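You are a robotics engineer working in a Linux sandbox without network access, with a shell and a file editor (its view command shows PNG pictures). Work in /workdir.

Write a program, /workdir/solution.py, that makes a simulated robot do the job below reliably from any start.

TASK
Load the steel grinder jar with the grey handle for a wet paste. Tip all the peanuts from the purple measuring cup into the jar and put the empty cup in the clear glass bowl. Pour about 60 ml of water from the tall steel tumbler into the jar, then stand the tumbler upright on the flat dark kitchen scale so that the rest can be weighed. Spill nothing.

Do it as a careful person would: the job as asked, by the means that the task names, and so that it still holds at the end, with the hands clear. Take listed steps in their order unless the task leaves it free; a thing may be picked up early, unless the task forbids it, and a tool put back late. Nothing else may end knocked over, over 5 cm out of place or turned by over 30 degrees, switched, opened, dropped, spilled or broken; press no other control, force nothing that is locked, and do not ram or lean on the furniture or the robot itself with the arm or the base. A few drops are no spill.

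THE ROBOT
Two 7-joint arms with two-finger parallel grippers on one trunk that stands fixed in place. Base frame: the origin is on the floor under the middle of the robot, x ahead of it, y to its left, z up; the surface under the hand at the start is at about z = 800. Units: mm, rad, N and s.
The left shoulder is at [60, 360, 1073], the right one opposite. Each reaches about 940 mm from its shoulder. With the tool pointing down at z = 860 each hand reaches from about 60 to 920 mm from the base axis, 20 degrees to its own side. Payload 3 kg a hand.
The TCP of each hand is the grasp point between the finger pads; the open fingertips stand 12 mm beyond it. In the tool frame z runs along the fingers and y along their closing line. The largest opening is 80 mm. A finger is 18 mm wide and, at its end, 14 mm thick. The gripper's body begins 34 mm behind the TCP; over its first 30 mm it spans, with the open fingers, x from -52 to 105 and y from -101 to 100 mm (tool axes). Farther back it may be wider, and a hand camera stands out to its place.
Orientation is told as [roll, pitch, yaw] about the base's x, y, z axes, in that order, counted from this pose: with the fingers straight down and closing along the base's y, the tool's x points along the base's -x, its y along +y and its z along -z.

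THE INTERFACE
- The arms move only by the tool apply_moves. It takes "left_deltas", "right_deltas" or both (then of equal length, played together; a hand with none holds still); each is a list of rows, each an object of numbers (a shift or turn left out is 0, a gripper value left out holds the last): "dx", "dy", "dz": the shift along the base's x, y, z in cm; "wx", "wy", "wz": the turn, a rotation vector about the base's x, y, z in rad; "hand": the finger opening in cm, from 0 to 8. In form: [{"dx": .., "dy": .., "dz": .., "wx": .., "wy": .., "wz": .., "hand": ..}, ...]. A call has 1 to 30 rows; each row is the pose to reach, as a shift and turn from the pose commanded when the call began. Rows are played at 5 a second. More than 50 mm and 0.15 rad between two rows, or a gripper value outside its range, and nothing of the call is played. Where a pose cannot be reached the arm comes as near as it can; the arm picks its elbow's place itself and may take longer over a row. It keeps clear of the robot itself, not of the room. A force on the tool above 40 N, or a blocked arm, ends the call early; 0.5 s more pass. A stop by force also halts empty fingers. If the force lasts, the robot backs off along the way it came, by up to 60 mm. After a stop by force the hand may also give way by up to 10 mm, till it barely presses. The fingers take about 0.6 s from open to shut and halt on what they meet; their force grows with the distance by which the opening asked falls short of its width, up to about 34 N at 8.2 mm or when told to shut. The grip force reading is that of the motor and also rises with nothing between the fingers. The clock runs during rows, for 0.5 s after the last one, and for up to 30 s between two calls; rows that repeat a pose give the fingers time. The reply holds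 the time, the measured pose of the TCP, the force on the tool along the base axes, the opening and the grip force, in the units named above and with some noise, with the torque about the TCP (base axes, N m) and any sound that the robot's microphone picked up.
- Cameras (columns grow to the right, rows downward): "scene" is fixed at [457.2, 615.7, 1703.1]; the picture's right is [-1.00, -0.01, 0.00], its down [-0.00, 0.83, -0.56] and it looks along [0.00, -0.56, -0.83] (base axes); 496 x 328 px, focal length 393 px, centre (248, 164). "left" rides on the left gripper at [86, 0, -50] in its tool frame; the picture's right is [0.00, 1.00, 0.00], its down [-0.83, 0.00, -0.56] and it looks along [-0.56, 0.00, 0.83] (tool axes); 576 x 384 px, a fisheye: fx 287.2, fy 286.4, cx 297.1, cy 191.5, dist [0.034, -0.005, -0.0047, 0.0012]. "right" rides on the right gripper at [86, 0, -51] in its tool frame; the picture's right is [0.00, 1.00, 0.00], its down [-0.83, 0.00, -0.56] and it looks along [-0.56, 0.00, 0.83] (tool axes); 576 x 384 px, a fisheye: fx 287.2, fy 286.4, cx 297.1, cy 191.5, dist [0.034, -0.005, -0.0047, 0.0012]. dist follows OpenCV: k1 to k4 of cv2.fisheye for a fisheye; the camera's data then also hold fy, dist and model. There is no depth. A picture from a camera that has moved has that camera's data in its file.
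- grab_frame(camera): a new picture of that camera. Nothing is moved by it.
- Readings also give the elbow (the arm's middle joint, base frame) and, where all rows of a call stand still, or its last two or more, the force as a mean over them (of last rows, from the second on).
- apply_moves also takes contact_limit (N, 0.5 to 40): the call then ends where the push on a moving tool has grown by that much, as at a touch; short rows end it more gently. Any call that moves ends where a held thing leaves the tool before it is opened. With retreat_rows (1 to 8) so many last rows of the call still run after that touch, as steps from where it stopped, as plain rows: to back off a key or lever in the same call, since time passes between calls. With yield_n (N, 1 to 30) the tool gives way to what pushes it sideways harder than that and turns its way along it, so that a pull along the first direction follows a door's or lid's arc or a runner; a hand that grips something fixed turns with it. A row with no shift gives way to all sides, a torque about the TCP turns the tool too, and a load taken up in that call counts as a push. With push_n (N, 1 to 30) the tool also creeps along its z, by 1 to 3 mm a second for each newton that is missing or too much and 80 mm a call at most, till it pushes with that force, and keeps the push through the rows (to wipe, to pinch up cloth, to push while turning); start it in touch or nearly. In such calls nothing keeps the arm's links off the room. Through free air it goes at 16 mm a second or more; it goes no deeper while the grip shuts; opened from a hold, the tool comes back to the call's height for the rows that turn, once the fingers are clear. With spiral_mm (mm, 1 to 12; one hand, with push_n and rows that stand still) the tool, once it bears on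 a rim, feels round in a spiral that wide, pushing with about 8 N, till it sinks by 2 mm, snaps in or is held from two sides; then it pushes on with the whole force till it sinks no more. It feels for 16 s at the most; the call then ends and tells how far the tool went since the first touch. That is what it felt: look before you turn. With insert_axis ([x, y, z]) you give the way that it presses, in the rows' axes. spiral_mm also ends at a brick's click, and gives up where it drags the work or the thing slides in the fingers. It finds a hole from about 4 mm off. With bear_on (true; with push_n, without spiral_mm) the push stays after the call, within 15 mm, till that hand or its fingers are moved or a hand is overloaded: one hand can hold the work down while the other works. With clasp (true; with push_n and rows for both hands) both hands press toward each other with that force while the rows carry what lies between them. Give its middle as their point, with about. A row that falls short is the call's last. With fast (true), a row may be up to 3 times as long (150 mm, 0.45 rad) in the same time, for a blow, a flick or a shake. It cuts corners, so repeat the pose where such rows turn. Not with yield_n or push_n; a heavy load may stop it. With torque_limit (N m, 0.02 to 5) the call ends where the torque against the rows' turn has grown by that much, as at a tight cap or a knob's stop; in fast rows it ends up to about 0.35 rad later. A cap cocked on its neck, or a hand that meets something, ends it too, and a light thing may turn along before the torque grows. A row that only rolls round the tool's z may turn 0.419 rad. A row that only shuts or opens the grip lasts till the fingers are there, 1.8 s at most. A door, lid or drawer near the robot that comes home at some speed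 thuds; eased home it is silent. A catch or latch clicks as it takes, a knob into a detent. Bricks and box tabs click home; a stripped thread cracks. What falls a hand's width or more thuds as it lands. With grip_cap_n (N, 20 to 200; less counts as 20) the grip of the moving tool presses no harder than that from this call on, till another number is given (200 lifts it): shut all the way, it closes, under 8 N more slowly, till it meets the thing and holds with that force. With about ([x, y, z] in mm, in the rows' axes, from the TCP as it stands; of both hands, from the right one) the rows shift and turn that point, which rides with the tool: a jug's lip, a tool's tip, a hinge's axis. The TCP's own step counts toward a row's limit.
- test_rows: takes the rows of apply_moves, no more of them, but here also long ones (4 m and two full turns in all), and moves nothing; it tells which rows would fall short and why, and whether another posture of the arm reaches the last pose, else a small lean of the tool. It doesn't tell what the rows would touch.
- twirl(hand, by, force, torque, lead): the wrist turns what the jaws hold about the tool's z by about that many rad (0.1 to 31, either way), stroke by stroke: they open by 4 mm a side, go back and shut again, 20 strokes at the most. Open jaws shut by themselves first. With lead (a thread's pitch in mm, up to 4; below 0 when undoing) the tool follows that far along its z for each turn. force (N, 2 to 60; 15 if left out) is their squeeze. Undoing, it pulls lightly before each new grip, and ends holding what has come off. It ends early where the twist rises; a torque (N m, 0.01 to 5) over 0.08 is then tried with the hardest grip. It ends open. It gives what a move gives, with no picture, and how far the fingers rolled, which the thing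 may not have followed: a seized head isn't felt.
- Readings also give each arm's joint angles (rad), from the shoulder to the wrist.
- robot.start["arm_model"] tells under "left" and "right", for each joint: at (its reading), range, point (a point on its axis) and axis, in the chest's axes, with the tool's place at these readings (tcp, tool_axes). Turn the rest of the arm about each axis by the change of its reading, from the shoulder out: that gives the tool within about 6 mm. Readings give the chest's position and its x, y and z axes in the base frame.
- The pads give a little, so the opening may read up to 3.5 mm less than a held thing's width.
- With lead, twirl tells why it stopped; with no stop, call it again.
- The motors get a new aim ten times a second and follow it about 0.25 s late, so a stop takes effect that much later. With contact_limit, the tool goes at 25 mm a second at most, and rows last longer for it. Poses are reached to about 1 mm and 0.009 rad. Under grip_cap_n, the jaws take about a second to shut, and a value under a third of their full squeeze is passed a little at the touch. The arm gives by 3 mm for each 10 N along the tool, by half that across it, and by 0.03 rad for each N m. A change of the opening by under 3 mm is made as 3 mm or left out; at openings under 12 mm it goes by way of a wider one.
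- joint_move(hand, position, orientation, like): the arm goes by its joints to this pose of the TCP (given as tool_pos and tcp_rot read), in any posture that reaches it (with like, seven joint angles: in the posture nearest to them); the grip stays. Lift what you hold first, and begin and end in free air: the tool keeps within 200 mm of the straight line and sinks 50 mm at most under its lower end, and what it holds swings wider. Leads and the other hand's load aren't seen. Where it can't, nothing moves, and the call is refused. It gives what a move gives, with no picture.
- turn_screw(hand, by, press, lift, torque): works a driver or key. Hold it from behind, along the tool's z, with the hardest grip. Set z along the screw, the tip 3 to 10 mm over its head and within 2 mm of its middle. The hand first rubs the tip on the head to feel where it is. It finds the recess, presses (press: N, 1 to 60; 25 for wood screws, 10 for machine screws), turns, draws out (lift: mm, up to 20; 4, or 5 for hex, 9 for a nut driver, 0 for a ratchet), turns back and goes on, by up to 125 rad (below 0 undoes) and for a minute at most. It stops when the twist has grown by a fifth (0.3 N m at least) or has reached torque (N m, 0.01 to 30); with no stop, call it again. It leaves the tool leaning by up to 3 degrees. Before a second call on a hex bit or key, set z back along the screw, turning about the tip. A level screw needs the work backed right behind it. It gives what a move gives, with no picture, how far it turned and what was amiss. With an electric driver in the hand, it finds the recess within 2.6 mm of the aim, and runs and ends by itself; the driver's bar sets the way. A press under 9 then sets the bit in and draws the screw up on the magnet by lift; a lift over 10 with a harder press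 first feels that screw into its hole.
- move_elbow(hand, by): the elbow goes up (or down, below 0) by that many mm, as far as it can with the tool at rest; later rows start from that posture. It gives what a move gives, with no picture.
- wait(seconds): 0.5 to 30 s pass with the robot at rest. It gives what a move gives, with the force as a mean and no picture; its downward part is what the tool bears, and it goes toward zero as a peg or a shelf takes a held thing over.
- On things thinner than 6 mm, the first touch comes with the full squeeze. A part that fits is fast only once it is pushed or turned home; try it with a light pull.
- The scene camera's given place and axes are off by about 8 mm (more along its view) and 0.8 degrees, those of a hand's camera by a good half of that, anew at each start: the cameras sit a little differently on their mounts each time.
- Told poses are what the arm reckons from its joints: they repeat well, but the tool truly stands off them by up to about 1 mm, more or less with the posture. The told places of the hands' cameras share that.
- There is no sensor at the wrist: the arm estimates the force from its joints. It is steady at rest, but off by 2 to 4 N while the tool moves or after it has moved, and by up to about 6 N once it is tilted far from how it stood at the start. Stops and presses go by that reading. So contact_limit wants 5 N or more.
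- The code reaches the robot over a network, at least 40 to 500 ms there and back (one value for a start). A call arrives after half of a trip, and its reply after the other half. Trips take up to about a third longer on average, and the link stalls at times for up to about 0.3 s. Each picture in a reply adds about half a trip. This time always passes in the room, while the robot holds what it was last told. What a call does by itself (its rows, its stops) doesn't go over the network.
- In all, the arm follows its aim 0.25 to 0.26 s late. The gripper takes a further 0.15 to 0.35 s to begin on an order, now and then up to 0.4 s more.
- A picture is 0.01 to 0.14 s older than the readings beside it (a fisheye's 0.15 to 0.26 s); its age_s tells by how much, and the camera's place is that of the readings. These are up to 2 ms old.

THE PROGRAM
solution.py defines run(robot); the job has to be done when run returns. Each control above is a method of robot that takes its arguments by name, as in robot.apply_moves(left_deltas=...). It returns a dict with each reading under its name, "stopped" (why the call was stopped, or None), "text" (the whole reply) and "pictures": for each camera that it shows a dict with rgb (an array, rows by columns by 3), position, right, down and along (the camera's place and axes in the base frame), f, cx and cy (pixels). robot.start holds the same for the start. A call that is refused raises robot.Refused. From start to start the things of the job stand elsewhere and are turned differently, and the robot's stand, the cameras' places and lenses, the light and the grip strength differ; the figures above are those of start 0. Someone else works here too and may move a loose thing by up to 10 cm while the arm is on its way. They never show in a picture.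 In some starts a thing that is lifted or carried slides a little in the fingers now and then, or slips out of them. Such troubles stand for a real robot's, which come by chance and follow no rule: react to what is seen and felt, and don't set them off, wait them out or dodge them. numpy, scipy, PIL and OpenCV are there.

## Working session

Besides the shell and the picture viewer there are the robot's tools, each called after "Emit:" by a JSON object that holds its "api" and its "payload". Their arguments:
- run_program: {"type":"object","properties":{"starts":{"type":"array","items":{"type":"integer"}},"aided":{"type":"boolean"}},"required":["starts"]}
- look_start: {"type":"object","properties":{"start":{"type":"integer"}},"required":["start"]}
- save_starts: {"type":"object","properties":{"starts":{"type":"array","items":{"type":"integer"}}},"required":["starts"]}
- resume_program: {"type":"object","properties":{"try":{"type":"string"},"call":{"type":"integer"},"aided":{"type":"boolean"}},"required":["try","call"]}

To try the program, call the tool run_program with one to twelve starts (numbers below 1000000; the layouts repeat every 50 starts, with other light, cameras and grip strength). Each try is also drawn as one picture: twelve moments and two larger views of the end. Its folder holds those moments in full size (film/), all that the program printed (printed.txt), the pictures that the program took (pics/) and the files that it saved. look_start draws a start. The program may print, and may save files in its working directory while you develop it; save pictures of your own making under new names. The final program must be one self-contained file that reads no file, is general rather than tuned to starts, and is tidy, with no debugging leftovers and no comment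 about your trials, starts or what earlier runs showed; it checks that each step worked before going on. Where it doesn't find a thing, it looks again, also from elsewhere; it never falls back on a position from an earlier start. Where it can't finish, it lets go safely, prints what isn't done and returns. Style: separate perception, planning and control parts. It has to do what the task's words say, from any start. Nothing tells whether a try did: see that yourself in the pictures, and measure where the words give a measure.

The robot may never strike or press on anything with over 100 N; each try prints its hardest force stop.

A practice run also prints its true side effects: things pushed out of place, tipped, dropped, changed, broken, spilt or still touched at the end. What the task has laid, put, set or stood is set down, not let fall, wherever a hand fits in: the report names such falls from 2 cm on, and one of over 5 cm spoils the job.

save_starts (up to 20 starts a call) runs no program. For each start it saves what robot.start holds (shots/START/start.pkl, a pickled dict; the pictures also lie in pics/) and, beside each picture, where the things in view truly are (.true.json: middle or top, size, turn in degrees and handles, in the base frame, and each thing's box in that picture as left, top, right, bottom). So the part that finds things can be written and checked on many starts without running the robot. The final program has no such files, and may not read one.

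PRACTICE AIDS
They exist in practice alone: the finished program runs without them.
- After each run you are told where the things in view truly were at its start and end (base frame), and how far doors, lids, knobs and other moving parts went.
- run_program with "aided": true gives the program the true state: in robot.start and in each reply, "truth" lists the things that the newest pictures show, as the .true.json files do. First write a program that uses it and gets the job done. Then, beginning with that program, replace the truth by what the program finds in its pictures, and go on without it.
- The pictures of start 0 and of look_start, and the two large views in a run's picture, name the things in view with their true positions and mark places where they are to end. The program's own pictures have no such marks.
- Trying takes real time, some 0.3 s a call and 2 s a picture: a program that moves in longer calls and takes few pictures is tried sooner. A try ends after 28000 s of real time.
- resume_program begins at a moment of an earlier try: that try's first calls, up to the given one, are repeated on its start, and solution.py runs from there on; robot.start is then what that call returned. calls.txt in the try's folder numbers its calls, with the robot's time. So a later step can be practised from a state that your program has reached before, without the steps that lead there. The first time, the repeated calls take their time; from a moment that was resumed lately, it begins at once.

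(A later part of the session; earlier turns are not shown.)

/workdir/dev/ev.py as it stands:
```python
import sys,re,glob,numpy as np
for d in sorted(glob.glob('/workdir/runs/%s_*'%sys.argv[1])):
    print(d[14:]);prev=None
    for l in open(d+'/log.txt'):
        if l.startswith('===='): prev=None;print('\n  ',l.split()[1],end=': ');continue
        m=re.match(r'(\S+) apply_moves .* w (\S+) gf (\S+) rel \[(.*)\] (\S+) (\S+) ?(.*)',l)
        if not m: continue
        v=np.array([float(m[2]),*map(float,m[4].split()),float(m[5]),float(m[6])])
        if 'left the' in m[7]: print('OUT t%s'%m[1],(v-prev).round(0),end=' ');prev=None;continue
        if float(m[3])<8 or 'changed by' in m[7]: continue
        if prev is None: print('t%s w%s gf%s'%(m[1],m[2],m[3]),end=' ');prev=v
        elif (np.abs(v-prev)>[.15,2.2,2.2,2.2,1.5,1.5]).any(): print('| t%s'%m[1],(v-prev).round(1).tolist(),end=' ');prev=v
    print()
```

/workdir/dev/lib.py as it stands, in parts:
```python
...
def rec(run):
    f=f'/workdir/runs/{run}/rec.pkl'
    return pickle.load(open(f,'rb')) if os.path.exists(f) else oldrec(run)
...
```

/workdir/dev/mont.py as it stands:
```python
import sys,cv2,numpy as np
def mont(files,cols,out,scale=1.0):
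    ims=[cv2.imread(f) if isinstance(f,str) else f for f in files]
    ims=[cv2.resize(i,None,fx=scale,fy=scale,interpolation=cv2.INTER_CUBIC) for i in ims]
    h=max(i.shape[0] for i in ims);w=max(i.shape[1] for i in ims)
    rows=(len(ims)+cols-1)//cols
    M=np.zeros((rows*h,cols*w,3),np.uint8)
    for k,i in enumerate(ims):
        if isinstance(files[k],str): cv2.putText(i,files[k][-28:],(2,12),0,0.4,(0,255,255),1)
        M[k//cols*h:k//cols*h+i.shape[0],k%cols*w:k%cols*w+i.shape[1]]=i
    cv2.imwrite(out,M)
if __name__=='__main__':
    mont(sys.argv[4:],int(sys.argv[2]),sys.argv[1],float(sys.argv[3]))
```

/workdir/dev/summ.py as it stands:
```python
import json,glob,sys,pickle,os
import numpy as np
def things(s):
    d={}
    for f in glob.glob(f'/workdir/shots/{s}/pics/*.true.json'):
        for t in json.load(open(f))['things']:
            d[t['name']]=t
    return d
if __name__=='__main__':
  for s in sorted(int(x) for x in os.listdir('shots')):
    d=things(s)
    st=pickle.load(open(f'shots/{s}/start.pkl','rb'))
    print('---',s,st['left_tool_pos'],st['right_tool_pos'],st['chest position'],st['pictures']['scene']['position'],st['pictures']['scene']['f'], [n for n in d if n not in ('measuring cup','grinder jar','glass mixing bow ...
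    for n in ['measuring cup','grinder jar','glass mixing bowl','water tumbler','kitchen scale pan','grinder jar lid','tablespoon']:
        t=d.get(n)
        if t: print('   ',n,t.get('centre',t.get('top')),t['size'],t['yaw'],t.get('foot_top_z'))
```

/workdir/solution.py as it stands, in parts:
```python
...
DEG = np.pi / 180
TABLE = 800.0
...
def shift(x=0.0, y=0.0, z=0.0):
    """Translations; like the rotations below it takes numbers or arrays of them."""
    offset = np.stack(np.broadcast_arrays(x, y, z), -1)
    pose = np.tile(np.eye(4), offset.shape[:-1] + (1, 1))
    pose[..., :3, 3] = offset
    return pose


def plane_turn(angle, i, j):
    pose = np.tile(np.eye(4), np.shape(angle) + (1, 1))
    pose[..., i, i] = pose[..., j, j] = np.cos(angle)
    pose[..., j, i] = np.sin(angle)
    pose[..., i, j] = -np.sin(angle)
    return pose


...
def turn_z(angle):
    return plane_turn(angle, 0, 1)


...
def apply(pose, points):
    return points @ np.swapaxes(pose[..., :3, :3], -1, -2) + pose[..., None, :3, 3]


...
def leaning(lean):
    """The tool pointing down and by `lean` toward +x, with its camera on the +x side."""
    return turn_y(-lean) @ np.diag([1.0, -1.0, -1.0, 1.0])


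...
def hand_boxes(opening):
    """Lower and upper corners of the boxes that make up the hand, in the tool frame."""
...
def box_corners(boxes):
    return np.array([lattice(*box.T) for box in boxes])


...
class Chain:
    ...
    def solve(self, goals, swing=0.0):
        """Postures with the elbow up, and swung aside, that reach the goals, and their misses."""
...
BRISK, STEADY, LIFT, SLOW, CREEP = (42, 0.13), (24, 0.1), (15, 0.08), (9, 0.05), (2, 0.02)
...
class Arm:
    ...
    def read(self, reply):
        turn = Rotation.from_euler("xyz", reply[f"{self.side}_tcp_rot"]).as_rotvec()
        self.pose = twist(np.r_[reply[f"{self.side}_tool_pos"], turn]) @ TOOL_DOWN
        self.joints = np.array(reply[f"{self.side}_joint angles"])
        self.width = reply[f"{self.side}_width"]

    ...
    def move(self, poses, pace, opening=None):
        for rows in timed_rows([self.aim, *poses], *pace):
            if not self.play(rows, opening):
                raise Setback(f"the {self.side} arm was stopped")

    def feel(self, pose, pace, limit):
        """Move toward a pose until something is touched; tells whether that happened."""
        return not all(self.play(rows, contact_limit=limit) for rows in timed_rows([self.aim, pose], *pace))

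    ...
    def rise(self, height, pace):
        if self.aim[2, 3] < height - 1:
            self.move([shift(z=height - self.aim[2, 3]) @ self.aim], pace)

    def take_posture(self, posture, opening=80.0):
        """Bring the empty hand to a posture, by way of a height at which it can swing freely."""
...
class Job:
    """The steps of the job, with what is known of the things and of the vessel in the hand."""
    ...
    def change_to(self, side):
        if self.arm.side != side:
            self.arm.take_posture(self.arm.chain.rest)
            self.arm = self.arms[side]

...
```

Emit:
{"api": "run_program", "payload": {"starts": [3,4,6,50,52,53,54,56], "aided": true}}

```text
start 3: the program ran to its end; ended at 513 s after 147 calls; force stops 0; side effects: spilled 18 ml or g; something was spilt; picture: runs/013_start3/film.png
truly, at the start (base frame, mm): measuring cup middle [576.0, -60.0, 817.0], turned -22.0 degrees; grinder jar middle [789.0, 153.0, 856.0], turned -143.0 degrees; glass mixing bowl middle [430.0, -423.0, 844.0], turned 57.0 degrees; water tumbler middle [427.0, 92.0, 848.0], turned -24.0 degrees; kitchen scale pan top [478.0, 300.0, 818.0], turned -90.0 degrees; kitchen scale middle [460.0, 300.0, 809.0], turned -90.0 degrees; tablespoon middle [721.0, -195.0, 809.0], turned -101.0 degrees; kitchen scale tare button middle [374.0, 245.0, 819.0], slid to -0.0 (shut 0.0, open 2.0); coconut slice middle [729.0, -139.0, 811.0], turned -102.0 degrees; coconut slice middle [724.0, -128.0, 806.0], turned -101.0 degrees; coconut slice middle [740.0, -140.0, 808.0], turned -101.0 degrees; grinder jar lid middle [695.0, 335.0, 823.0], turned -90.0 degrees
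truly, at the end (base frame, mm): measuring cup middle [453.0, -139.0, 822.0], turned 92.0 degrees; grinder jar middle [789.0, 153.0, 856.0], turned -143.0 degrees; glass mixing bowl middle [430.0, -423.0, 844.0], turned 57.0 degrees; water tumbler middle [427.0, 92.0, 848.0], turned -24.0 degrees; kitchen scale pan top [478.0, 300.0, 818.0], turned -90.0 degrees; tablespoon middle [721.0, -195.0, 809.0], turned -101.0 degrees; coconut slice middle [724.0, -128.0, 806.0], turned -101.0 degrees; coconut slice middle [729.0, -139.0, 811.0], turned -102.0 degrees; coconut slice middle [740.0, -140.0, 808.0], turned -101.0 degrees; dough ball middle [655.0, -460.0, 816.0]; jar spindle middle [771.0, 139.0, 831.0], turned to -0.0 degrees (shut 0.0, open 360.0); small steel plate middle [675.0, -500.0, 809.0], turned -90.0 degrees; dough ball middle [714.0, -502.0, 817.0]; dough ball middle [649.0, -537.0, 816.0]
truly, parts that move: kitchen scale tare button slides from 0 (shut) to 2 (open) mm: -0 at the start, -0 to -0 on the way, -0 at the end; lid latch slides from 0 (shut) to 9 (open) mm: 0 at the start, 0 to 0 on the way, 0 at the end; jar spindle turns from 0 (shut) to 360 (open) degrees: -0 at the start, -0 to -0 on the way, -0 at the end; pulse button slides from 0 (shut) to 4 (open) mm: -0 at the start, -0 to -0 on the way, -0 at the end

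start 4: the program ran to its end; ended at 542 s after 164 calls; force stops 0; side effects: spilled 16 ml or g; something was spilt; picture: runs/013_start4/film.png
truly, at the start (base frame, mm): measuring cup middle [408.0, -16.0, 817.0], turned -59.0 degrees; grinder jar middle [710.0, 126.0, 856.0], turned 137.0 degrees; glass mixing bowl middle [399.0, -455.0, 844.0], turned 118.0 degrees; water tumbler middle [580.0, -97.0, 848.0], turned -95.0 degrees; kitchen scale pan top [428.0, 300.0, 818.0], turned -90.0 degrees; tablespoon middle [671.0, -195.0, 809.0], turned -101.0 degrees; kitchen scale middle [410.0, 300.0, 809.0], turned -90.0 degrees; coconut slice middle [679.0, -139.0, 811.0], turned -102.0 degrees; coconut slice middle [690.0, -139.0, 808.0], turned -101.0 degrees; coconut slice middle [674.0, -128.0, 806.0], turned -101.0 degrees; kitchen scale tare button middle [324.0, 245.0, 819.0], slid to -0.0 (shut 0.0, open 2.0); lid latch middle [763.0, 77.0, 904.0], slid to 0.0 (shut 0.0, open 9.0); jar spindle middle [693.0, 142.0, 831.0], turned to -0.0 degrees (shut 0.0, open 360.0); grinder jar lid middle [645.0, 335.0, 823.0], turned -90.0 degrees
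truly, at the end (base frame, mm): measuring cup middle [434.0, -19.0, 821.0], turned -89.0 degrees; grinder jar middle [710.0, 126.0, 856.0], turned 137.0 degrees; glass mixing bowl middle [399.0, -455.0, 844.0], turned 118.0 degrees; water tumbler middle [580.0, -97.0, 848.0], turned -95.0 degrees; kitchen scale pan top [428.0, 300.0, 818.0], turned -90.0 degrees; jar spindle middle [693.0, 142.0, 831.0], turned to -0.0 degrees (shut 0.0, open 360.0); lid latch middle [763.0, 77.0, 904.0], slid to 0.0 (shut 0.0, open 9.0); coconut slice middle [674.0, -128.0, 806.0], turned -101.0 degrees; coconut slice middle [679.0, -139.0, 811.0], turned -102.0 degrees; coconut slice middle [690.0, -139.0, 808.0], turned -101.0 degrees; kitchen scale middle [410.0, 300.0, 809.0], turned -90.0 degrees; kitchen scale tare button middle [324.0, 245.0, 819.0], slid to -0.0 (shut 0.0, open 2.0); tablespoon middle [671.0, -195.0, 809.0], turned -101.0 degrees; grinder jar lid middle [645.0, 335.0, 823.0], turned -90.0 degrees; salt bowl middle [928.0, -5.0, 811.0], turned -90.0 degrees
truly, parts that move: kitchen scale tare button slides from 0 (shut) to 2 (open) mm: -0 at the start, -0 to -0 on the way, -0 at the end; lid latch slides from 0 (shut) to 9 (open) mm: 0 at the start, 0 to 0 on the way, 0 at the end; jar spindle turns from 0 (shut) to 360 (open) degrees: -0 at the start, -0 to -0 on the way, -0 at the end; pulse button slides from 0 (shut) to 4 (open) mm: -0 at the start, -0 to -0 on the way, -0 at the end; speed dial turns from 0 (shut) to 135 (open) degrees: 0 at the start, 0 to 0 on the way, 0 at the end

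start 6: the program ran to its end; ended at 767 s after 223 calls; force stops 0; side effects: spilled 11 ml or g; something was spilt; picture: runs/013_start6/film.png
truly, at the start (base frame, mm): measuring cup middle [367.0, -79.0, 817.0], turned 110.0 degrees; grinder jar middle [781.0, 13.0, 856.0], turned -24.0 degrees; glass mixing bowl middle [425.0, -305.0, 844.0], turned -151.0 degrees; water tumbler middle [597.0, 43.0, 848.0], turned 111.0 degrees; kitchen scale pan top [478.0, 300.0, 818.0], turned -90.0 degrees; lid latch middle [715.0, 44.0, 904.0], slid to 0.0 (shut 0.0, open 9.0); kitchen scale middle [460.0, 300.0, 809.0], turned -90.0 degrees; kitchen scale tare button middle [374.0, 245.0, 819.0], slid to -0.0 (shut 0.0, open 2.0); tablespoon middle [721.0, -195.0, 809.0], turned -101.0 degrees; coconut slice middle [729.0, -139.0, 811.0], turned -102.0 degrees; coconut slice middle [724.0, -128.0, 806.0], turned -101.0 degrees; coconut slice middle [740.0, -139.0, 808.0], turned -101.0 degrees
truly, at the end (base frame, mm): measuring cup middle [445.0, 0.0, 823.0], turned 96.0 degrees; grinder jar middle [781.0, 13.0, 856.0], turned -24.0 degrees; glass mixing bowl middle [425.0, -305.0, 844.0], turned -151.0 degrees; water tumbler middle [597.0, 43.0, 848.0], turned 111.0 degrees; kitchen scale pan top [478.0, 300.0, 818.0], turned -90.0 degrees; lid latch middle [715.0, 44.0, 904.0], slid to 0.0 (shut 0.0, open 9.0); kitchen scale tare button middle [374.0, 245.0, 819.0], slid to -0.0 (shut 0.0, open 2.0); coconut slice middle [724.0, -128.0, 806.0], turned -101.0 degrees; coconut slice middle [729.0, -139.0, 811.0], turned -102.0 degrees; coconut slice middle [740.0, -139.0, 808.0], turned -101.0 degrees; tablespoon middle [721.0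, -195.0, 809.0], turned -101.0 degrees; kitchen scale middle [460.0, 300.0, 809.0], turned -90.0 degrees
truly, parts that move: lid latch slides from 0 (shut) to 9 (open) mm: 0 at the start, 0 to 0 on the way, 0 at the end; kitchen scale tare button slides from 0 (shut) to 2 (open) mm: -0 at the start, -0 to -0 on the way, -0 at the end; pulse button slides from 0 (shut) to 4 (open) mm: -0 at the start, -0 to -0 on the way, -0 at the end

start 50: the program ran to its end; ended at 1083 s after 283 calls; force stops 0; side effects: none; picture: runs/013_start50/film.png
truly, at the start (base frame, mm): measuring cup middle [368.0, -65.0, 817.0], turned -12.0 degrees; grinder jar middle [699.0, 158.0, 856.0], turned 90.0 degrees; glass mixing bowl middle [373.0, -328.0, 844.0], turned 163.0 degrees; water tumbler middle [550.0, -82.0, 848.0], turned 16.0 degrees; kitchen scale pan top [428.0, 300.0, 818.0], turned -90.0 degrees; lid latch middle [699.0, 85.0, 904.0], slid to 0.0 (shut 0.0, open 9.0); grinder jar lid middle [645.0, 335.0, 823.0], turned -90.0 degrees; jar spindle middle [699.0, 181.0, 831.0], turned to -0.0 degrees (shut 0.0, open 360.0); pulse button middle [790.0, 431.0, 874.0], slid to -0.0 (shut 0.0, open 4.0)
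truly, at the end (base frame, mm): measuring cup middle [370.0, -64.0, 817.0], turned -8.0 degrees; grinder jar middle [699.0, 158.0, 856.0], turned 90.0 degrees; glass mixing bowl middle [373.0, -328.0, 844.0], turned 163.0 degrees; water tumbler middle [550.0, -82.0, 848.0], turned 16.0 degrees; kitchen scale pan top [428.0, 300.0, 818.0], turned -90.0 degrees; coconut slice middle [674.0, -128.0, 806.0], turned -101.0 degrees; coconut slice middle [679.0, -139.0, 811.0], turned -102.0 degrees; coconut slice middle [690.0, -139.0, 808.0], turned -101.0 degrees; tablespoon middle [671.0, -195.0, 809.0], turned -101.0 degrees; lid latch middle [699.0, 85.0, 904.0], slid to 0.0 (shut 0.0, open 9.0); kitchen scale tare button middle [324.0, 245.0, 819.0], slid to -0.0 (shut 0.0, open 2.0); kitchen scale middle [410.0, 300.0, 809.0], turned -90.0 degrees; jar spindle middle [699.0, 181.0, 831.0], turned to -0.0 degrees (shut 0.0, open 360.0)
truly, parts that move: lid latch slides from 0 (shut) to 9 (open) mm: 0 at the start, 0 to 0 on the way, 0 at the end; jar spindle turns from 0 (shut) to 360 (open) degrees: -0 at the start, -0 to -0 on the way, -0 at the end; pulse button slides from 0 (shut) to 4 (open) mm: -0 at the start, -0 to -0 on the way, -0 at the end; kitchen scale tare button slides from 0 (shut) to 2 (open) mm: -0 at the start, -0 to -0 on the way, -0 at the end; speed dial turns from 0 (shut) to 135 (open) degrees: 0 at the start, 0 to 0 on the way, 0 at the end

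start 52: the program ran to its end; ended at 268 s after 73 calls; force stops 0; side effects: spilled 17 ml or g; something was spilt; picture: runs/013_start52/film.png
truly, at the start (base frame, mm): measuring cup middle [453.0, -201.0, 817.0], turned -1.0 degrees; grinder jar middle [701.0, 63.0, 856.0], turned -138.0 degrees; glass mixing bowl middle [341.0, -430.0, 844.0], turned 87.0 degrees; water tumbler middle [293.0, 85.0, 848.0], turned -82.0 degrees; kitchen scale pan top [428.0, 250.0, 818.0], turned -90.0 degrees; lid latch middle [755.0, 112.0, 904.0], slid to 0.0 (shut 0.0, open 9.0)
truly, at the end (base frame, mm): measuring cup middle [475.0, -108.0, 822.0], turned -109.0 degrees; grinder jar middle [701.0, 63.0, 856.0], turned -138.0 degrees; glass mixing bowl middle [341.0, -430.0, 844.0], turned 87.0 degrees; water tumbler middle [293.0, 85.0, 848.0], turned -82.0 degrees; kitchen scale pan top [428.0, 250.0, 818.0], turned -90.0 degrees; coconut slice middle [674.0, -178.0, 806.0], turned -101.0 degrees; coconut slice middle [679.0, -189.0, 811.0], turned -102.0 degrees; coconut slice middle [690.0, -189.0, 808.0], turned -101.0 degrees; tablespoon middle [671.0, -245.0, 809.0], turned -101.0 degrees; jar spindle middle [684.0, 48.0, 831.0], turned to -0.0 degrees (shut 0.0, open 360.0); salt bowl middle [928.0, -55.0, 811.0], turned -90.0 degrees; dough ball middle [605.0, -510.0, 816.0]; kitchen scale tare button middle [324.0, 195.0, 819.0], slid to -0.0 (shut 0.0, open 2.0); chana dal bowl middle [950.0, -150.0, 813.0], turned -90.0 degrees; kitchen scale middle [410.0, 250.0, 809.0], turned -90.0 degrees; grinder jar lid middle [645.0, 285.0, 823.0], turned -90.0 degrees
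truly, parts that move: lid latch slides from 0 (shut) to 9 (open) mm: 0 at the start, 0 to 0 on the way, 0 at the end; kitchen scale tare button slides from 0 (shut) to 2 (open) mm: -0 at the start, -0 to -0 on the way, -0 at the end; pulse button slides from 0 (shut) to 4 (open) mm: -0 at the start, -0 to -0 on the way, -0 at the end; speed dial turns from 0 (shut) to 135 (open) degrees: 0 at the start, 0 to 0 on the way, 0 at the end; jar spindle turns from 0 (shut) to 360 (open) degrees: -0 at the start, -0 to -0 on the way, -0 at the end; drive coupler turns from 0 (shut) to 360 (open) degrees: -0 at the start, -0 to -0 on the way, -0 at the end

start 53: the program ran to its end; ended at 1088 s after 296 calls; force stops 0; side effects: none; picture: runs/013_start53/film.png
truly, at the start (base frame, mm): measuring cup middle [576.0, -60.0, 817.0], turned -21.0 degrees; grinder jar middle [789.0, 153.0, 856.0], turned -143.0 degrees; glass mixing bowl middle [430.0, -423.0, 844.0], turned 57.0 degrees; water tumbler middle [427.0, 92.0, 848.0], turned -24.0 degrees; kitchen scale pan top [478.0, 300.0, 818.0], turned -90.0 degrees; tablespoon middle [721.0, -195.0, 809.0], turned -101.0 degrees; coconut slice middle [729.0, -139.0, 811.0], turned -102.0 degrees; coconut slice middle [724.0, -128.0, 806.0], turned -101.0 degrees; coconut slice middle [740.0, -139.0, 808.0], turned -101.0 degrees; kitchen scale tare button middle [374.0, 245.0, 819.0], slid to -0.0 (shut 0.0, open 2.0); kitchen scale middle [460.0, 300.0, 809.0], turned -90.0 degrees
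truly, at the end (base frame, mm): measuring cup middle [574.0, -49.0, 817.0], turned -13.0 degrees; grinder jar middle [789.0, 153.0, 856.0], turned -143.0 degrees; glass mixing bowl middle [430.0, -423.0, 844.0], turned 57.0 degrees; water tumbler middle [427.0, 92.0, 848.0], turned -24.0 degrees; kitchen scale pan top [478.0, 300.0, 818.0], turned -90.0 degrees; coconut slice middle [724.0, -128.0, 806.0], turned -101.0 degrees; coconut slice middle [729.0, -139.0, 811.0], turned -102.0 degrees; coconut slice middle [740.0, -139.0, 808.0], turned -101.0 degrees; tablespoon middle [721.0, -195.0, 809.0], turned -101.0 degrees; jar spindle middle [771.0, 139.0, 831.0], turned to -0.0 degrees (shut 0.0, open 360.0); lid latch middle [848.0, 196.0, 904.0], slid to 0.0 (shut 0.0, open 9.0); kitchen scale tare button middle [374.0, 245.0, 819.0], slid to -0.0 (shut 0.0, open 2.0); kitchen scale middle [460.0, 300.0, 809.0], turned -90.0 degrees; salt bowl middle [978.0, -5.0, 811.0], turned -90.0 degrees; grinder jar lid middle [695.0, 335.0, 823.0], turned -90.0 degrees; chana dal bowl middle [1000.0, -100.0, 813.0], turned -90.0 degrees
truly, parts that move: kitchen scale tare button slides from 0 (shut) to 2 (open) mm: -0 at the start, -0 to -0 on the way, -0 at the end; lid latch slides from 0 (shut) to 9 (open) mm: 0 at the start, 0 to 0 on the way, 0 at the end; jar spindle turns from 0 (shut) to 360 (open) degrees: -0 at the start, -0 to -0 on the way, -0 at the end; pulse button slides from 0 (shut) to 4 (open) mm: -0 at the start, -0 to -0 on the way, -0 at the end

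start 54: the program ran to its end; ended at 275 s after 76 calls; force stops 0; side effects: spilled 10 ml or g; something was spilt; picture: runs/013_start54/film.png
truly, at the start (base frame, mm): measuring cup middle [408.0, -16.0, 817.0], turned -59.0 degrees; grinder jar middle [710.0, 126.0, 856.0], turned 137.0 degrees; glass mixing bowl middle [399.0, -455.0, 844.0], turned 118.0 degrees; water tumbler middle [580.0, -97.0, 848.0], turned -95.0 degrees; kitchen scale pan top [428.0, 300.0, 818.0], turned -90.0 degrees; lid latch middle [763.0, 77.0, 904.0], slid to 0.0 (shut 0.0, open 9.0); grinder jar lid middle [645.0, 335.0, 823.0], turned -90.0 degrees; jar spindle middle [693.0, 142.0, 831.0], turned to -0.0 degrees (shut 0.0, open 360.0); pulse button middle [790.0, 431.0, 874.0], slid to -0.0 (shut 0.0, open 4.0)
truly, at the end (base frame, mm): measuring cup middle [402.0, -18.0, 821.0], turned -53.0 degrees; grinder jar middle [710.0, 126.0, 856.0], turned 137.0 degrees; glass mixing bowl middle [399.0, -455.0, 844.0], turned 118.0 degrees; water tumbler middle [580.0, -97.0, 848.0], turned -95.0 degrees; kitchen scale pan top [428.0, 300.0, 818.0], turned -90.0 degrees; coconut slice middle [674.0, -128.0, 806.0], turned -101.0 degrees; coconut slice middle [679.0, -139.0, 811.0], turned -102.0 degrees; coconut slice middle [690.0, -139.0, 808.0], turned -101.0 degrees; kitchen scale tare button middle [324.0, 245.0, 819.0], slid to -0.0 (shut 0.0, open 2.0); tablespoon middle [671.0, -195.0, 809.0], turned -101.0 degrees; lid latch middle [763.0, 77.0, 904.0], slid to 0.0 (shut 0.0, open 9.0); kitchen scale middle [410.0, 300.0, 809.0], turned -90.0 degrees
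truly, parts that move: lid latch slides from 0 (shut) to 9 (open) mm: 0 at the start, 0 to 0 on the way, 0 at the end; jar spindle turns from 0 (shut) to 360 (open) degrees: -0 at the start, -0 to -0 on the way, -0 at the end; pulse button slides from 0 (shut) to 4 (open) mm: -0 at the start, -0 to -0 on the way, -0 at the end; kitchen scale tare button slides from 0 (shut) to 2 (open) mm: -0 at the start, -0 to -0 on the way, -0 at the end; speed dial turns from 0 (shut) to 135 (open) degrees: 0 at the start, 0 to 0 on the way, 0 at the end

start 56: the program ran to its end; ended at 1003 s after 284 calls; force stops 0; side effects: none; picture: runs/013_start56/film.png
truly, at the start (base frame, mm): measuring cup middle [367.0, -79.0, 817.0], turned 110.0 degrees; grinder jar middle [781.0, 13.0, 856.0], turned -24.0 degrees; glass mixing bowl middle [425.0, -305.0, 844.0], turned -151.0 degrees; water tumbler middle [597.0, 43.0, 848.0], turned 111.0 degrees; kitchen scale pan top [478.0, 300.0, 818.0], turned -90.0 degrees; tablespoon middle [721.0, -195.0, 809.0], turned -101.0 degrees; kitchen scale middle [460.0, 300.0, 809.0], turned -90.0 degrees; lid latch middle [715.0, 44.0, 904.0], slid to 0.0 (shut 0.0, open 9.0); coconut slice middle [729.0, -139.0, 811.0], turned -102.0 degrees; kitchen scale tare button middle [374.0, 245.0, 819.0], slid to -0.0 (shut 0.0, open 2.0); coconut slice middle [724.0, -128.0, 806.0], turned -101.0 degrees; coconut slice middle [740.0, -139.0, 808.0], turned -101.0 degrees
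truly, at the end (base frame, mm): measuring cup middle [370.0, -82.0, 817.0], turned 110.0 degrees; grinder jar middle [781.0, 13.0, 856.0], turned -24.0 degrees; glass mixing bowl middle [425.0, -305.0, 844.0], turned -151.0 degrees; water tumbler middle [597.0, 43.0, 848.0], turned 111.0 degrees; kitchen scale pan top [478.0, 300.0, 818.0], turned -90.0 degrees; kitchen scale tare button middle [374.0, 245.0, 819.0], slid to -0.0 (shut 0.0, open 2.0); coconut slice middle [724.0, -128.0, 806.0], turned -101.0 degrees; kitchen scale middle [460.0, 300.0, 809.0], turned -90.0 degrees; coconut slice middle [729.0, -139.0, 811.0], turned -102.0 degrees; tablespoon middle [721.0, -195.0, 809.0], turned -101.0 degrees; coconut slice middle [740.0, -139.0, 808.0], turned -101.0 degrees
truly, parts that move: lid latch slides from 0 (shut) to 9 (open) mm: 0 at the start, 0 to 0 on the way, 0 at the end; kitchen scale tare button slides from 0 (shut) to 2 (open) mm: -0 at the start, -0 to -0 on the way, -0 at the end; pulse button slides from 0 (shut) to 4 (open) mm: -0 at the start, -0 to -0 on the way, -0 at the end; jar spindle turns from 0 (shut) to 360 (open) degrees: -0 at the start, -0 to -0 on the way, -0 at the end
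```

```bash
cd /workdir; python3 dev/ev.py 013 | grep -v '^$' | sed -E 's/ gf[0-9.]+//' | awk '/^013/{printf "\n"} {printf "%s",$0}'
```

```text
013_start3   plate: t26.2 w35.8    body: t115.5 w57.4 | t151.4 [-0.3, 0.6, -0.4, 0.6, 0.0, 0.0]    h58: t202.8 w33.6 | t212.4 [-0.3, -0.6, 0.9, -0.8, 0.0, 3.0] | t225.6 [0.0, -0.8, -0.1, -0.7, 0.0, 3.0] | t245.3 [-0.3, -0.5, 0.0, -0.9, 0.0, 4.0] | t251.9 [-0.2, -0.1, 0.0, -1.2, 0.0, 3.0] | t258.5 [-0.3, 0.4, -0.9, -0.9, 0.0, 4.0] | t267.3 [0.0, -2.4, 1.3, 2.4, 0.0, -7.0] | t269.9 [0.0, -2.8, 1.6, 4.6, -1.0, -7.0]    plate: t292.4 w35.6    body: t377.6 w56.6 | t380.6 [-0.3, 0.1, 2.6, -1.9, 4.0, 3.0] | t413.6 [-0.3, 1.0, 2.4, -1.1, 4.0, 1.0] | t420.2 [-0.3, 1.7, 1.2, -0.2, 3.0, 1.0] | t442.3 [-0.3, -0.9, -0.3, -0.8, 0.0, 0.0]    h58: t466.1 w33.6 | t475.7 [0.0, 0.0, -0.8, -1.9, 0.0, 4.0] | t482.3 [-0.3, 0.0, 0.7, -0.1, 0.0, 4.0] | t495.5 [0.0, -0.2, -0.2, -1.1, 0.0, 3.0] | t502.1 [-0.3, 0.4, -0.2, -2.2, 0.0, 5.0] | t508.7 [-1.1, -3.1, -2.6, 1.0, 1.0, 3.0] OUT t510.4 [ -32.  -64.   15. -130.  100.  146.]    plate:    body:    h58:    plate:    body:    h58: 
013_start4   plate: t21.7 w35.6    body: t108.3 w57.2 | t124.8 [-0.2, -0.7, -0.8, 1.2, 0.0, 0.0]    h58: t195.2 w33.5 | t205.0 [0.0, -0.6, -0.1, -0.7, 0.0, 4.0] | t211.7 [-0.6, -0.1, -0.4, -3.4, 1.0, 10.0] | t218.4 [-0.2, 0.1, 0.9, -2.0, 0.0, 4.0] | t225.4 [-0.3, -0.9, 1.9, 0.3, -1.0, 0.0] | t238.9 [-0.5, 1.0, 1.4, 1.0, -1.0, 1.0] | t252.3 [-0.3, 0.9, 0.2, 0.8, 0.0, 1.0] | t261.4 [-0.3, -1.9, 2.2, 2.4, 1.0, -6.0] | t264.1 [-0.2, -1.4, 2.8, 7.0, 2.0, 0.0]    plate: t281.7 w35.6 OUT t284.3 [ -36.   31.  -33. -112.   12.   17.]    body: t300.5 w57.0 | t357.3 [-0.3, 0.9, 0.0, 0.0, 0.0, 0.0]    h58:    plate: t386.5 w35.6    body: t473.3 w57.0 OUT t475.2 [-53.  -4.   4. -57.  -1.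   0.]    h58:    plate: t492.9 w35.6 | t496.0 [0.6, 3.5, -4.3, -6.1, 1.0, 27.0] | t502.7 [-0.6, -1.5, 1.7, 0.7, -1.0, -2.0] | t509.4 [-1.3, -4.1, 2.5, -0.4, 0.0, 1.0] | t522.8 [-0.3, -1.4, -0.6, 1.2, 1.0, 0.0] | t529.6 [-0.5, -1.5, 0.2, 1.1, 0.0, 0.0] OUT t538.2 [-34. -90. -20. -93. -60.  49.]    body:    h58: 
013_start50   plate: t26.1 w35.4    body: t115.3 w56.8 | t173.2 [-0.4, -0.1, -0.3, 1.2, 1.0, 0.0]    h58: t204.4 w33.3    plate: t292.6 w35.4    body: t382.0 w57.1 | t392.1 [-0.3, 0.1, -0.2, 0.9, 0.0, 0.0]    h58: t471.2 w33.3    plate: t559.9 w35.4    body: t649.5 w57.1 | t673.6 [-0.3, -0.5, 0.2, 0.3, 0.0, 0.0]    h58: t738.8 w33.3    plate: t827.8 w35.4    body: t916.9 w57.1 | t947.4 [-0.3, -0.5, -0.1, 0.6, 0.0, 0.0]    h58: t1005.8 w33.3 
013_start52   plate: t25.0 w35.5    body: t115.0 w57.0    h58: t211.0 w33.4 | t214.2 [-0.2, -0.5, 0.4, -0.2, 0.0, 2.0] | t234.7 [-0.5, -1.9, 0.9, -2.4, 0.0, 9.0] | t241.6 [-1.2, -0.4, 1.6, 0.1, 0.0, 6.0] OUT t264.1 [ -32.  -54.   14. -132. -108.  146.]    plate:    body:    h58:    plate:    body:    h58:    plate:    body:    h58: 
013_start53   plate: t25.7 w35.3    body: t117.2 w57.1 | t133.6 [-0.2, -0.3, 0.0, -0.1, 0.0, 0.0]    h58: t207.2 w33.3    plate: t299.2 w35.5 | t315.7 [-0.2, -0.6, 0.1, -0.1, 0.0, 0.0]    body: t386.3 w56.3    h58: t475.9 w33.3    plate: t567.2 w35.3    body: t653.9 w57.1 | t690.3 [-0.2, -0.6, 0.2, 1.0, 0.0, 0.0]    h58: t744.1 w33.3 | t812.2 [-0.2, -0.7, 0.4, 1.2, 0.0, 2.0]    plate: t836.3 w35.5 | t886.1 [-0.2, -0.1, 0.0, 0.1, 0.0, 1.0]    body: t922.8 w56.3    h58: t1013.5 w33.1 | t1081.7 [0.0, -0.2, 0.5, 0.8, 0.0, 2.0] 
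013_start54   plate: t23.7 w35.8    body: t112.3 w57.2    h58: t200.4 w33.5 | t210.4 [0.0, 0.9, 0.2, -1.3, 0.0, 3.0] | t217.2 [-0.7, -1.1, 1.3, -3.2, 0.0, 12.0] | t224.0 [0.0, 0.1, -0.4, -0.8, 0.0, 3.0] | t258.0 [-0.6, -0.6, -0.7, -0.5, 0.0, 3.0] | t264.7 [-0.3, -1.9, 0.1, 1.6, 1.0, 1.0] | t267.1 [-0.4, -2.1, 2.7, 4.2, -1.0, -7.0] OUT t268.6 [-26. -17.  -3.   9.   1.  48.]    plate:    body:    h58:    plate:    body:    h58:    plate:    body:    h58: 
013_start56   plate: t24.0 w35.7    body: t106.5 w57.0    h58: t189.1 w33.4 | t255.9 [0.0, -0.2, -0.6, 1.1, 0.0, 2.0]    plate: t271.6 w35.3    body: t354.6 w57.0 | t410.2 [-0.4, 0.3, 0.6, 0.5, 0.0, 0.0]    h58: t436.5 w33.4 | t503.4 [0.0, 0.9, -0.6, 0.4, 0.0, 3.0]    plate: t519.0 w35.7    body: t601.3 w57.0 | t656.9 [-0.4, -0.1, 0.6, 1.3, 0.0, 0.0]    h58: t683.9 w33.4 | t750.7 [0.0, 0.0, -0.9, 0.4, 0.0, 3.0]    plate: t766.0 w35.7 | t830.3 [0.0, 0.0, 0.7, 0.1, 0.0, 2.0]    body: t848.5 w57.0 | t884.3 [-0.4, 0.6, 0.8, 0.1, 0.0, 0.0]    h58: t930.4 w33.4 | t997.2 [0.0, 0.2, -1.2, 0.4, 0.0, 3.0] 
013_start6   plate: t23.9 w35.7    body: t106.7 w57.0 | t169.0 [-0.3, -0.2, 0.6, 0.4, 0.0, 0.0]    h58: t189.4 w33.2 | t225.4 [-0.3, 0.6, -1.6, -1.0, -1.0, 4.0] | t238.6 [-0.4, 0.8, -2.4, -2.2, 0.0, 7.0] | t245.2 [-0.7, 2.0, 0.0, 0.0, 1.0, 2.0] | t256.5 [-0.3, 1.8, -4.3, 6.5, -1.0, -3.0]    plate: t272.1 w35.7    body: t354.9 w57.0 | t410.5 [-0.3, -0.9, -0.3, 0.1, 0.0, 1.0]    h58: t437.3 w33.6 | t473.2 [-0.4, 0.0, -0.3, 0.2, 0.0, 2.0] | t479.8 [-0.3, 0.4, -2.0, -1.9, 0.0, 5.0] | t499.5 [-0.4, 0.0, -0.6, -1.1, -1.0, 5.0] | t501.7 [0.0, -0.4, -0.8, -0.1, 0.0, -3.0] | t504.3 [0.0, 0.7, -1.8, 4.7, 0.0, -7.0]    plate: t520.1 w35.3 OUT t522.9 [ -35.   12.   55. -140.  -13.    4.]    body: t536.1 w56.7    h58: t619.5 w33.2 | t642.2 [0.0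, 0.3, -1.4, -0.4, 1.0, 2.0] | t682.0 [-0.3, 0.0, -1.4, -1.4, 0.0, 3.0]    plate: t702.6 w35.3 | t705.6 [0.4, -0.6, 2.5, -2.8, 0.0, 14.0] | t718.7 [-0.7, 1.4, -2.5, 0.1, 2.0, 2.0] | t745.1 [-0.4, 1.1, 0.1, -0.5, 1.0, 1.0] | t758.2 [-0.7, 1.8, -1.0, -0.3, 1.0, 4.0] OUT t764.2 [-27.  13. -13.  -7.  -8.  49.]    body:    h58: 
```

```bash
cd /workdir && cat > dev/x_hull.py <<'E'

def run(robot):
    job=Job(robot);job.arm=job.arms['right'];job.change_to('left');a=job.arm
    def rx(t): return plane_turn(t,1,2)
    for lean,roll,yaw in [(0,0,180),(25,0,180),(50,0,270),(58,0,270),(66,0,270),(74,0,270),(-22,0,180),(-32,0,180),(-50,0,180),(-70,0,180),(-85,0,180),
                          (0,15,180),(0,24,180),(0,33,180),(0,42,180),(0,55,180),(0,70,180),(0,-33,180),(0,-42,180),(0,-55,180),(25,40,180),(45,30,180),(-15,42,180)]:
        R=turn_z(yaw*DEG)@rx(roll*DEG)@leaning(lean*DEG)
        c=apply(R,box_corners(hand_boxes(60)).reshape(-1,3));low=c[c[:,2].argmin()]
        g=shift(500-low[0]*.7,80-low[1]*.7,TABLE-low[2])@R
        try:
            q,m=a.chain.solve((shift(z=150)@g)[None])
            a.take_posture(q[0],60);a.move([shift(z=15)@g],STEADY)
            t=a.feel(shift(z=-25)@g,(1.2,.02),5)
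            r=robot.wait(seconds=.5);a.read(r)
            print(lean,roll,t,'model %.1f true %.1f'%(-low[2],a.pose[2,3]-TABLE),'dir',(-a.pose[2,:3]).round(3),r['left_contact_force'])
            a.rise(a.aim[2,3]+60,STEADY)
        except (Setback,robot.Refused) as e: print(lean,roll,str(e)[:80])
E
cat src/[a-d]_*.py dev/x_hull.py > solution.py; grep -n -i "tilt\|tan\|peanut" runs/008_start0/printed.txt | head -20 | cut -c1-200; python3 - <<'E'
import sys;sys.path.insert(0,'/workdir/dev')
from lib import *
R=rec('008_start0');print([(i,r['tag']) for i,r in enumerate(R)])
E
```

```text
8:pre {'name': 'measuring cup', 'centre': [368.0, -65.0, 817.0], 'size': [129.0, 58.0, 35.0], 'yaw': -12.0, 'tilt': 0, 'foot_top_z': [800.0, 835.0]}
10:at {'name': 'measuring cup', 'centre': [368.0, -65.0, 817.0], 'size': [129.0, 58.0, 35.0], 'yaw': -12.0, 'tilt': 0, 'foot_top_z': [800.0, 835.0]}
12:grip {'name': 'measuring cup', 'centre': [368.0, -65.0, 817.0], 'size': [129.0, 58.0, 35.0], 'yaw': -12.0, 'tilt': 0, 'foot_top_z': [800.0, 835.0]}
14:lift {'name': 'measuring cup', 'centre': [368.0, -65.0, 966.0], 'size': [129.0, 58.0, 35.0], 'yaw': -12.0, 'tilt': 0, 'foot_top_z': [949.0, 984.0]}
17:p0 {'name': 'measuring cup', 'centre': [668.0, 113.0, 941.0], 'size': [129.0, 58.0, 35.0], 'yaw': -115.0, 'tilt': 0, 'foot_top_z': [924.0, 958.0]}
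19:t50 {'name': 'measuring cup', 'centre': [672.0, 123.0, 961.0], 'size': [129.0, 58.0, 35.0], 'yaw': -115.0, 'tilt': 50, 'foot_top_z': [901.0, 1022.0]}
21:t65 {'name': 'measuring cup', 'centre': [677.0, 134.0, 968.0], 'size': [129.0, 58.0, 35.0], 'yaw': -115.0, 'tilt': 65, 'foot_top_z': [902.0, 1034.0]}
23:t80 {'name': 'measuring cup', 'centre': [684.0, 148.0, 977.0], 'size': [129.0, 58.0, 35.0], 'yaw': -115.0, 'tilt': 80, 'foot_top_z': [911.0, 1044.0]}
25:t90 {'name': 'measuring cup', 'centre': [688.0, 157.0, 982.0], 'size': [129.0, 58.0, 35.0], 'yaw': -80.0, 'tilt': 90, 'foot_top_z': [917.0, 1046.0]}
27:t100 {'name': 'measuring cup', 'centre': [693.0, 168.0, 983.0], 'size': [129.0, 58.0, 35.0], 'yaw': 66.0, 'tilt': 100, 'foot_top_z': [917.0, 1050.0]}
29:t110 {'name': 'measuring cup', 'centre': [698.0, 179.0, 983.0], 'size': [129.0, 58.0, 35.0], 'yaw': 66.0, 'tilt': 110, 'foot_top_z': [916.0, 1050.0]}
31:t120 {'name': 'measuring cup', 'centre': [704.0, 189.0, 981.0], 'size': [129.0, 58.0, 35.0], 'yaw': 65.0, 'tilt': 120, 'foot_top_z': [916.0, 1046.0]}
34:over {'name': 'measuring cup', 'centre': [361.0, -329.0, 959.0], 'size': [129.0, 58.0, 35.0], 'yaw': -175.0, 'tilt': 25, 'foot_top_z': [916.0, 1002.0]}
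36:in {'name': 'measuring cup', 'centre': [361.0, -330.0, 869.0], 'size': [129.0, 58.0, 35.0], 'yaw': -175.0, 'tilt': 25, 'foot_top_z': [827.0, 912.0]}
38:touch {'name': 'measuring cup', 'centre': [361.0, -330.0, 844.0], 'size': [129.0, 58.0, 35.0], 'yaw': -175.0, 'tilt': 25, 'foot_top_z': [802.0, 887.0]}
41:rel {'name': 'measuring cup', 'centre': [360.0, -328.0, 823.0], 'size': [129.0, 58.0, 35.0], 'yaw': -176.0, 'tilt': 1, 'foot_top_z': [804.0, 841.0]}
43:up {'name': 'measuring cup', 'centre': [360.0, -328.0, 823.0], 'size': [129.0, 58.0, 35.0], 'yaw': -176.0, 'tilt': 1, 'foot_top_z': [804.0, 841.0]}
[(0, 's'), (1, 's'), (2, 's'), (3, 's'), (4, 's'), (5, 'pre'), (6, 'at'), (7, 'grip'), (8, 'lift'), (9, 'p0'), (10, 't50'), (11, 't65'), (12, 't80'), (13, 't90'), (14, 't100'), (15, 't110'), (16, 't120'), (17, 'over'), (18, 'in'), (19, 'touch'), (20, 'rel'), (21, 'up')]
```

Emit:
{"api": "run_program", "payload": {"starts": [0], "aided": true}}

```text
start 0: the program ran to its end; ended at 357 s after 169 calls; force stops 0; side effects: none; picture: runs/014_start0/film.png
truly, at the start (base frame, mm): measuring cup middle [368.0, -65.0, 817.0], turned -12.0 degrees; grinder jar middle [699.0, 158.0, 856.0], turned 90.0 degrees; glass mixing bowl middle [373.0, -328.0, 844.0], turned 163.0 degrees; water tumbler middle [550.0, -82.0, 848.0], turned 16.0 degrees; kitchen scale pan top [428.0, 300.0, 818.0], turned -90.0 degrees; lid latch middle [699.0, 85.0, 904.0], slid to 0.0 (shut 0.0, open 9.0); coconut slice middle [679.0, -139.0, 811.0], turned -102.0 degrees; tablespoon middle [671.0, -195.0, 809.0], turned -101.0 degrees; coconut slice middle [690.0, -139.0, 808.0], turned -101.0 degrees; coconut slice middle [674.0, -128.0, 806.0], turned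 -101.0 degrees; jar spindle middle [699.0, 181.0, 831.0], turned to -0.0 degrees (shut 0.0, open 360.0); grinder jar lid middle [645.0, 335.0, 823.0], turned -90.0 degrees
truly, at the end (base frame, mm): measuring cup middle [368.0, -65.0, 817.0], turned -12.0 degrees; grinder jar middle [699.0, 158.0, 856.0], turned 90.0 degrees; glass mixing bowl middle [373.0, -328.0, 844.0], turned 163.0 degrees; water tumbler middle [550.0, -82.0, 848.0], turned 16.0 degrees; kitchen scale pan top [428.0, 300.0, 818.0], turned -90.0 degrees; lid latch middle [699.0, 85.0, 904.0], slid to 0.0 (shut 0.0, open 9.0); coconut slice middle [674.0, -128.0, 806.0], turned -101.0 degrees; coconut slice middle [679.0, -139.0, 811.0], turned -102.0 degrees; coconut slice middle [690.0, -139.0, 808.0], turned -101.0 degrees; jar spindle middle [699.0, 181.0, 831.0], turned to -0.0 degrees (shut 0.0, open 360.0); tablespoon middle [671.0, -195.0, 809.0], turned -101.0 degrees; kitchen scale tare button middle [324.0, 245.0, 819.0], slid to -0.0 (shut 0.0, open 2.0); kitchen scale middle [410.0, 300.0, 809.0], turned -90.0 degrees; grinder jar lid middle [645.0, 335.0, 823.0], turned -90.0 degrees; salt bowl middle [928.0, -5.0, 811.0], turned -90.0 degrees; chilli powder bowl middle [945.0, 90.0, 811.0], turned -90.0 degrees
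truly, parts that move: lid latch slides from 0 (shut) to 9 (open) mm: 0 at the start, 0 to 0 on the way, 0 at the end; jar spindle turns from 0 (shut) to 360 (open) degrees: -0 at the start, -0 to -0 on the way, -0 at the end; kitchen scale tare button slides from 0 (shut) to 2 (open) mm: -0 at the start, -0 to -0 on the way, -0 at the end; pulse button slides from 0 (shut) to 4 (open) mm: -0 at the start, -0 to -0 on the way, -0 at the end
0 0 True model 12.0 true 12.1 dir [-0.    -0.002  1.   ] [1.8, -0.5, 3.5]
25 0 True model 14.7 true 14.8 dir [-0.426 -0.002  0.905] [1.3, -1.0, 2.9]
50 0 True model 17.3 true 15.0 dir [-0.762  0.006  0.647] [-0.9, 0.2, 2.4]
58 0 True model 25.6 true 20.1 dir [-0.846 -0.004  0.533] [-1.0, 0.4, 2.9]
66 0 True model 33.3 true 29.3 dir [-0.914  0.001  0.405] [-0.9, 1.7, 0.6]
74 0 True model 40.3 true 37.6 dir [-0.961 -0.004  0.275] [-2.1, 1.6, 1.2]
-22 0 True model 14.5 true 14.7 dir [0.373 0.002 0.928] [-1.5, 0.5, 3.7]
-32 0 True model 26.8 true 15.0 dir [ 0.533 -0.002  0.846] [0.2, -0.1, 2.8]
-50 0 True model 61.5 true 41.4 dir [ 0.764 -0.001  0.646] [0.2, 1.9, 3.4]
-70 0 True model 92.8 true 79.1 dir [0.94  0.004 0.341] [1.4, 1.6, 4.6]
-85 0 the left arm fell short of its aim
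0 15 True model 23.2 true 23.4 dir [0.003 0.259 0.966] [-1.3, -1.0, 2.8]
0 24 True model 29.3 true 29.2 dir [0.005 0.407 0.913] [-0.1, -1.5, 0.8]
0 33 True model 34.6 true 34.2 dir [-0.     0.543  0.84 ] [0.5, 0.4, 4.4]
0 42 True model 42.3 true 38.5 dir [-0.002  0.668  0.745] [0.1, 1.4, 3.4]
0 55 True model 63.2 true 57.3 dir [0.002 0.817 0.577] [0.0, 0.3, 1.4]
0 70 True model 83.3 true 79.0 dir [0.002 0.938 0.347] [-1.6, 2.1, 3.7]
0 -33 True model 34.6 true 34.3 dir [-0.002 -0.543  0.84 ] [1.4, 1.0, 3.2]
0 -42 True model 42.3 true 38.8 dir [ 0.003 -0.671  0.741] [1.6, 1.8, 3.7]
0 -55 True model 63.2 true 58.3 dir [-0.005 -0.822  0.569] [0.7, 1.2, 3.9]
25 40 True model 48.1 true 39.8 dir [-0.319  0.642  0.697] [-1.6, 0.6, 2.9]
45 30 True model 42.5 true 34.9 dir [-0.615  0.5    0.609] [-0.5, 0.1, 2.2]
-15 42 True model 47.2 true 39.9 dir [0.191 0.667 0.72 ] [-0.6, -0.4, 2.2]
```

```bash
cd /workdir && cat runs/014_start0/printed.txt
```

```text
0 0 True model 12.0 true 12.1 dir [-0.    -0.002  1.   ] [1.8, -0.5, 3.5]
25 0 True model 14.7 true 14.8 dir [-0.426 -0.002  0.905] [1.3, -1.0, 2.9]
50 0 True model 17.3 true 15.0 dir [-0.762  0.006  0.647] [-0.9, 0.2, 2.4]
58 0 True model 25.6 true 20.1 dir [-0.846 -0.004  0.533] [-1.0, 0.4, 2.9]
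66 0 True model 33.3 true 29.3 dir [-0.914  0.001  0.405] [-0.9, 1.7, 0.6]
74 0 True model 40.3 true 37.6 dir [-0.961 -0.004  0.275] [-2.1, 1.6, 1.2]
-22 0 True model 14.5 true 14.7 dir [0.373 0.002 0.928] [-1.5, 0.5, 3.7]
-32 0 True model 26.8 true 15.0 dir [ 0.533 -0.002  0.846] [0.2, -0.1, 2.8]
-50 0 True model 61.5 true 41.4 dir [ 0.764 -0.001  0.646] [0.2, 1.9, 3.4]
-70 0 True model 92.8 true 79.1 dir [0.94  0.004 0.341] [1.4, 1.6, 4.6]
-85 0 the left arm fell short of its aim
0 15 True model 23.2 true 23.4 dir [0.003 0.259 0.966] [-1.3, -1.0, 2.8]
0 24 True model 29.3 true 29.2 dir [0.005 0.407 0.913] [-0.1, -1.5, 0.8]
0 33 True model 34.6 true 34.2 dir [-0.     0.543  0.84 ] [0.5, 0.4, 4.4]
0 42 True model 42.3 true 38.5 dir [-0.002  0.668  0.745] [0.1, 1.4, 3.4]
0 55 True model 63.2 true 57.3 dir [0.002 0.817 0.577] [0.0, 0.3, 1.4]
0 70 True model 83.3 true 79.0 dir [0.002 0.938 0.347] [-1.6, 2.1, 3.7]
0 -33 True model 34.6 true 34.3 dir [-0.002 -0.543  0.84 ] [1.4, 1.0, 3.2]
0 -42 True model 42.3 true 38.8 dir [ 0.003 -0.671  0.741] [1.6, 1.8, 3.7]
0 -55 True model 63.2 true 58.3 dir [-0.005 -0.822  0.569] [0.7, 1.2, 3.9]
25 40 True model 48.1 true 39.8 dir [-0.319  0.642  0.697] [-1.6, 0.6, 2.9]
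45 30 True model 42.5 true 34.9 dir [-0.615  0.5    0.609] [-0.5, 0.1, 2.2]
-15 42 True model 47.2 true 39.9 dir [0.191 0.667 0.72 ] [-0.6, -0.4, 2.2]
```

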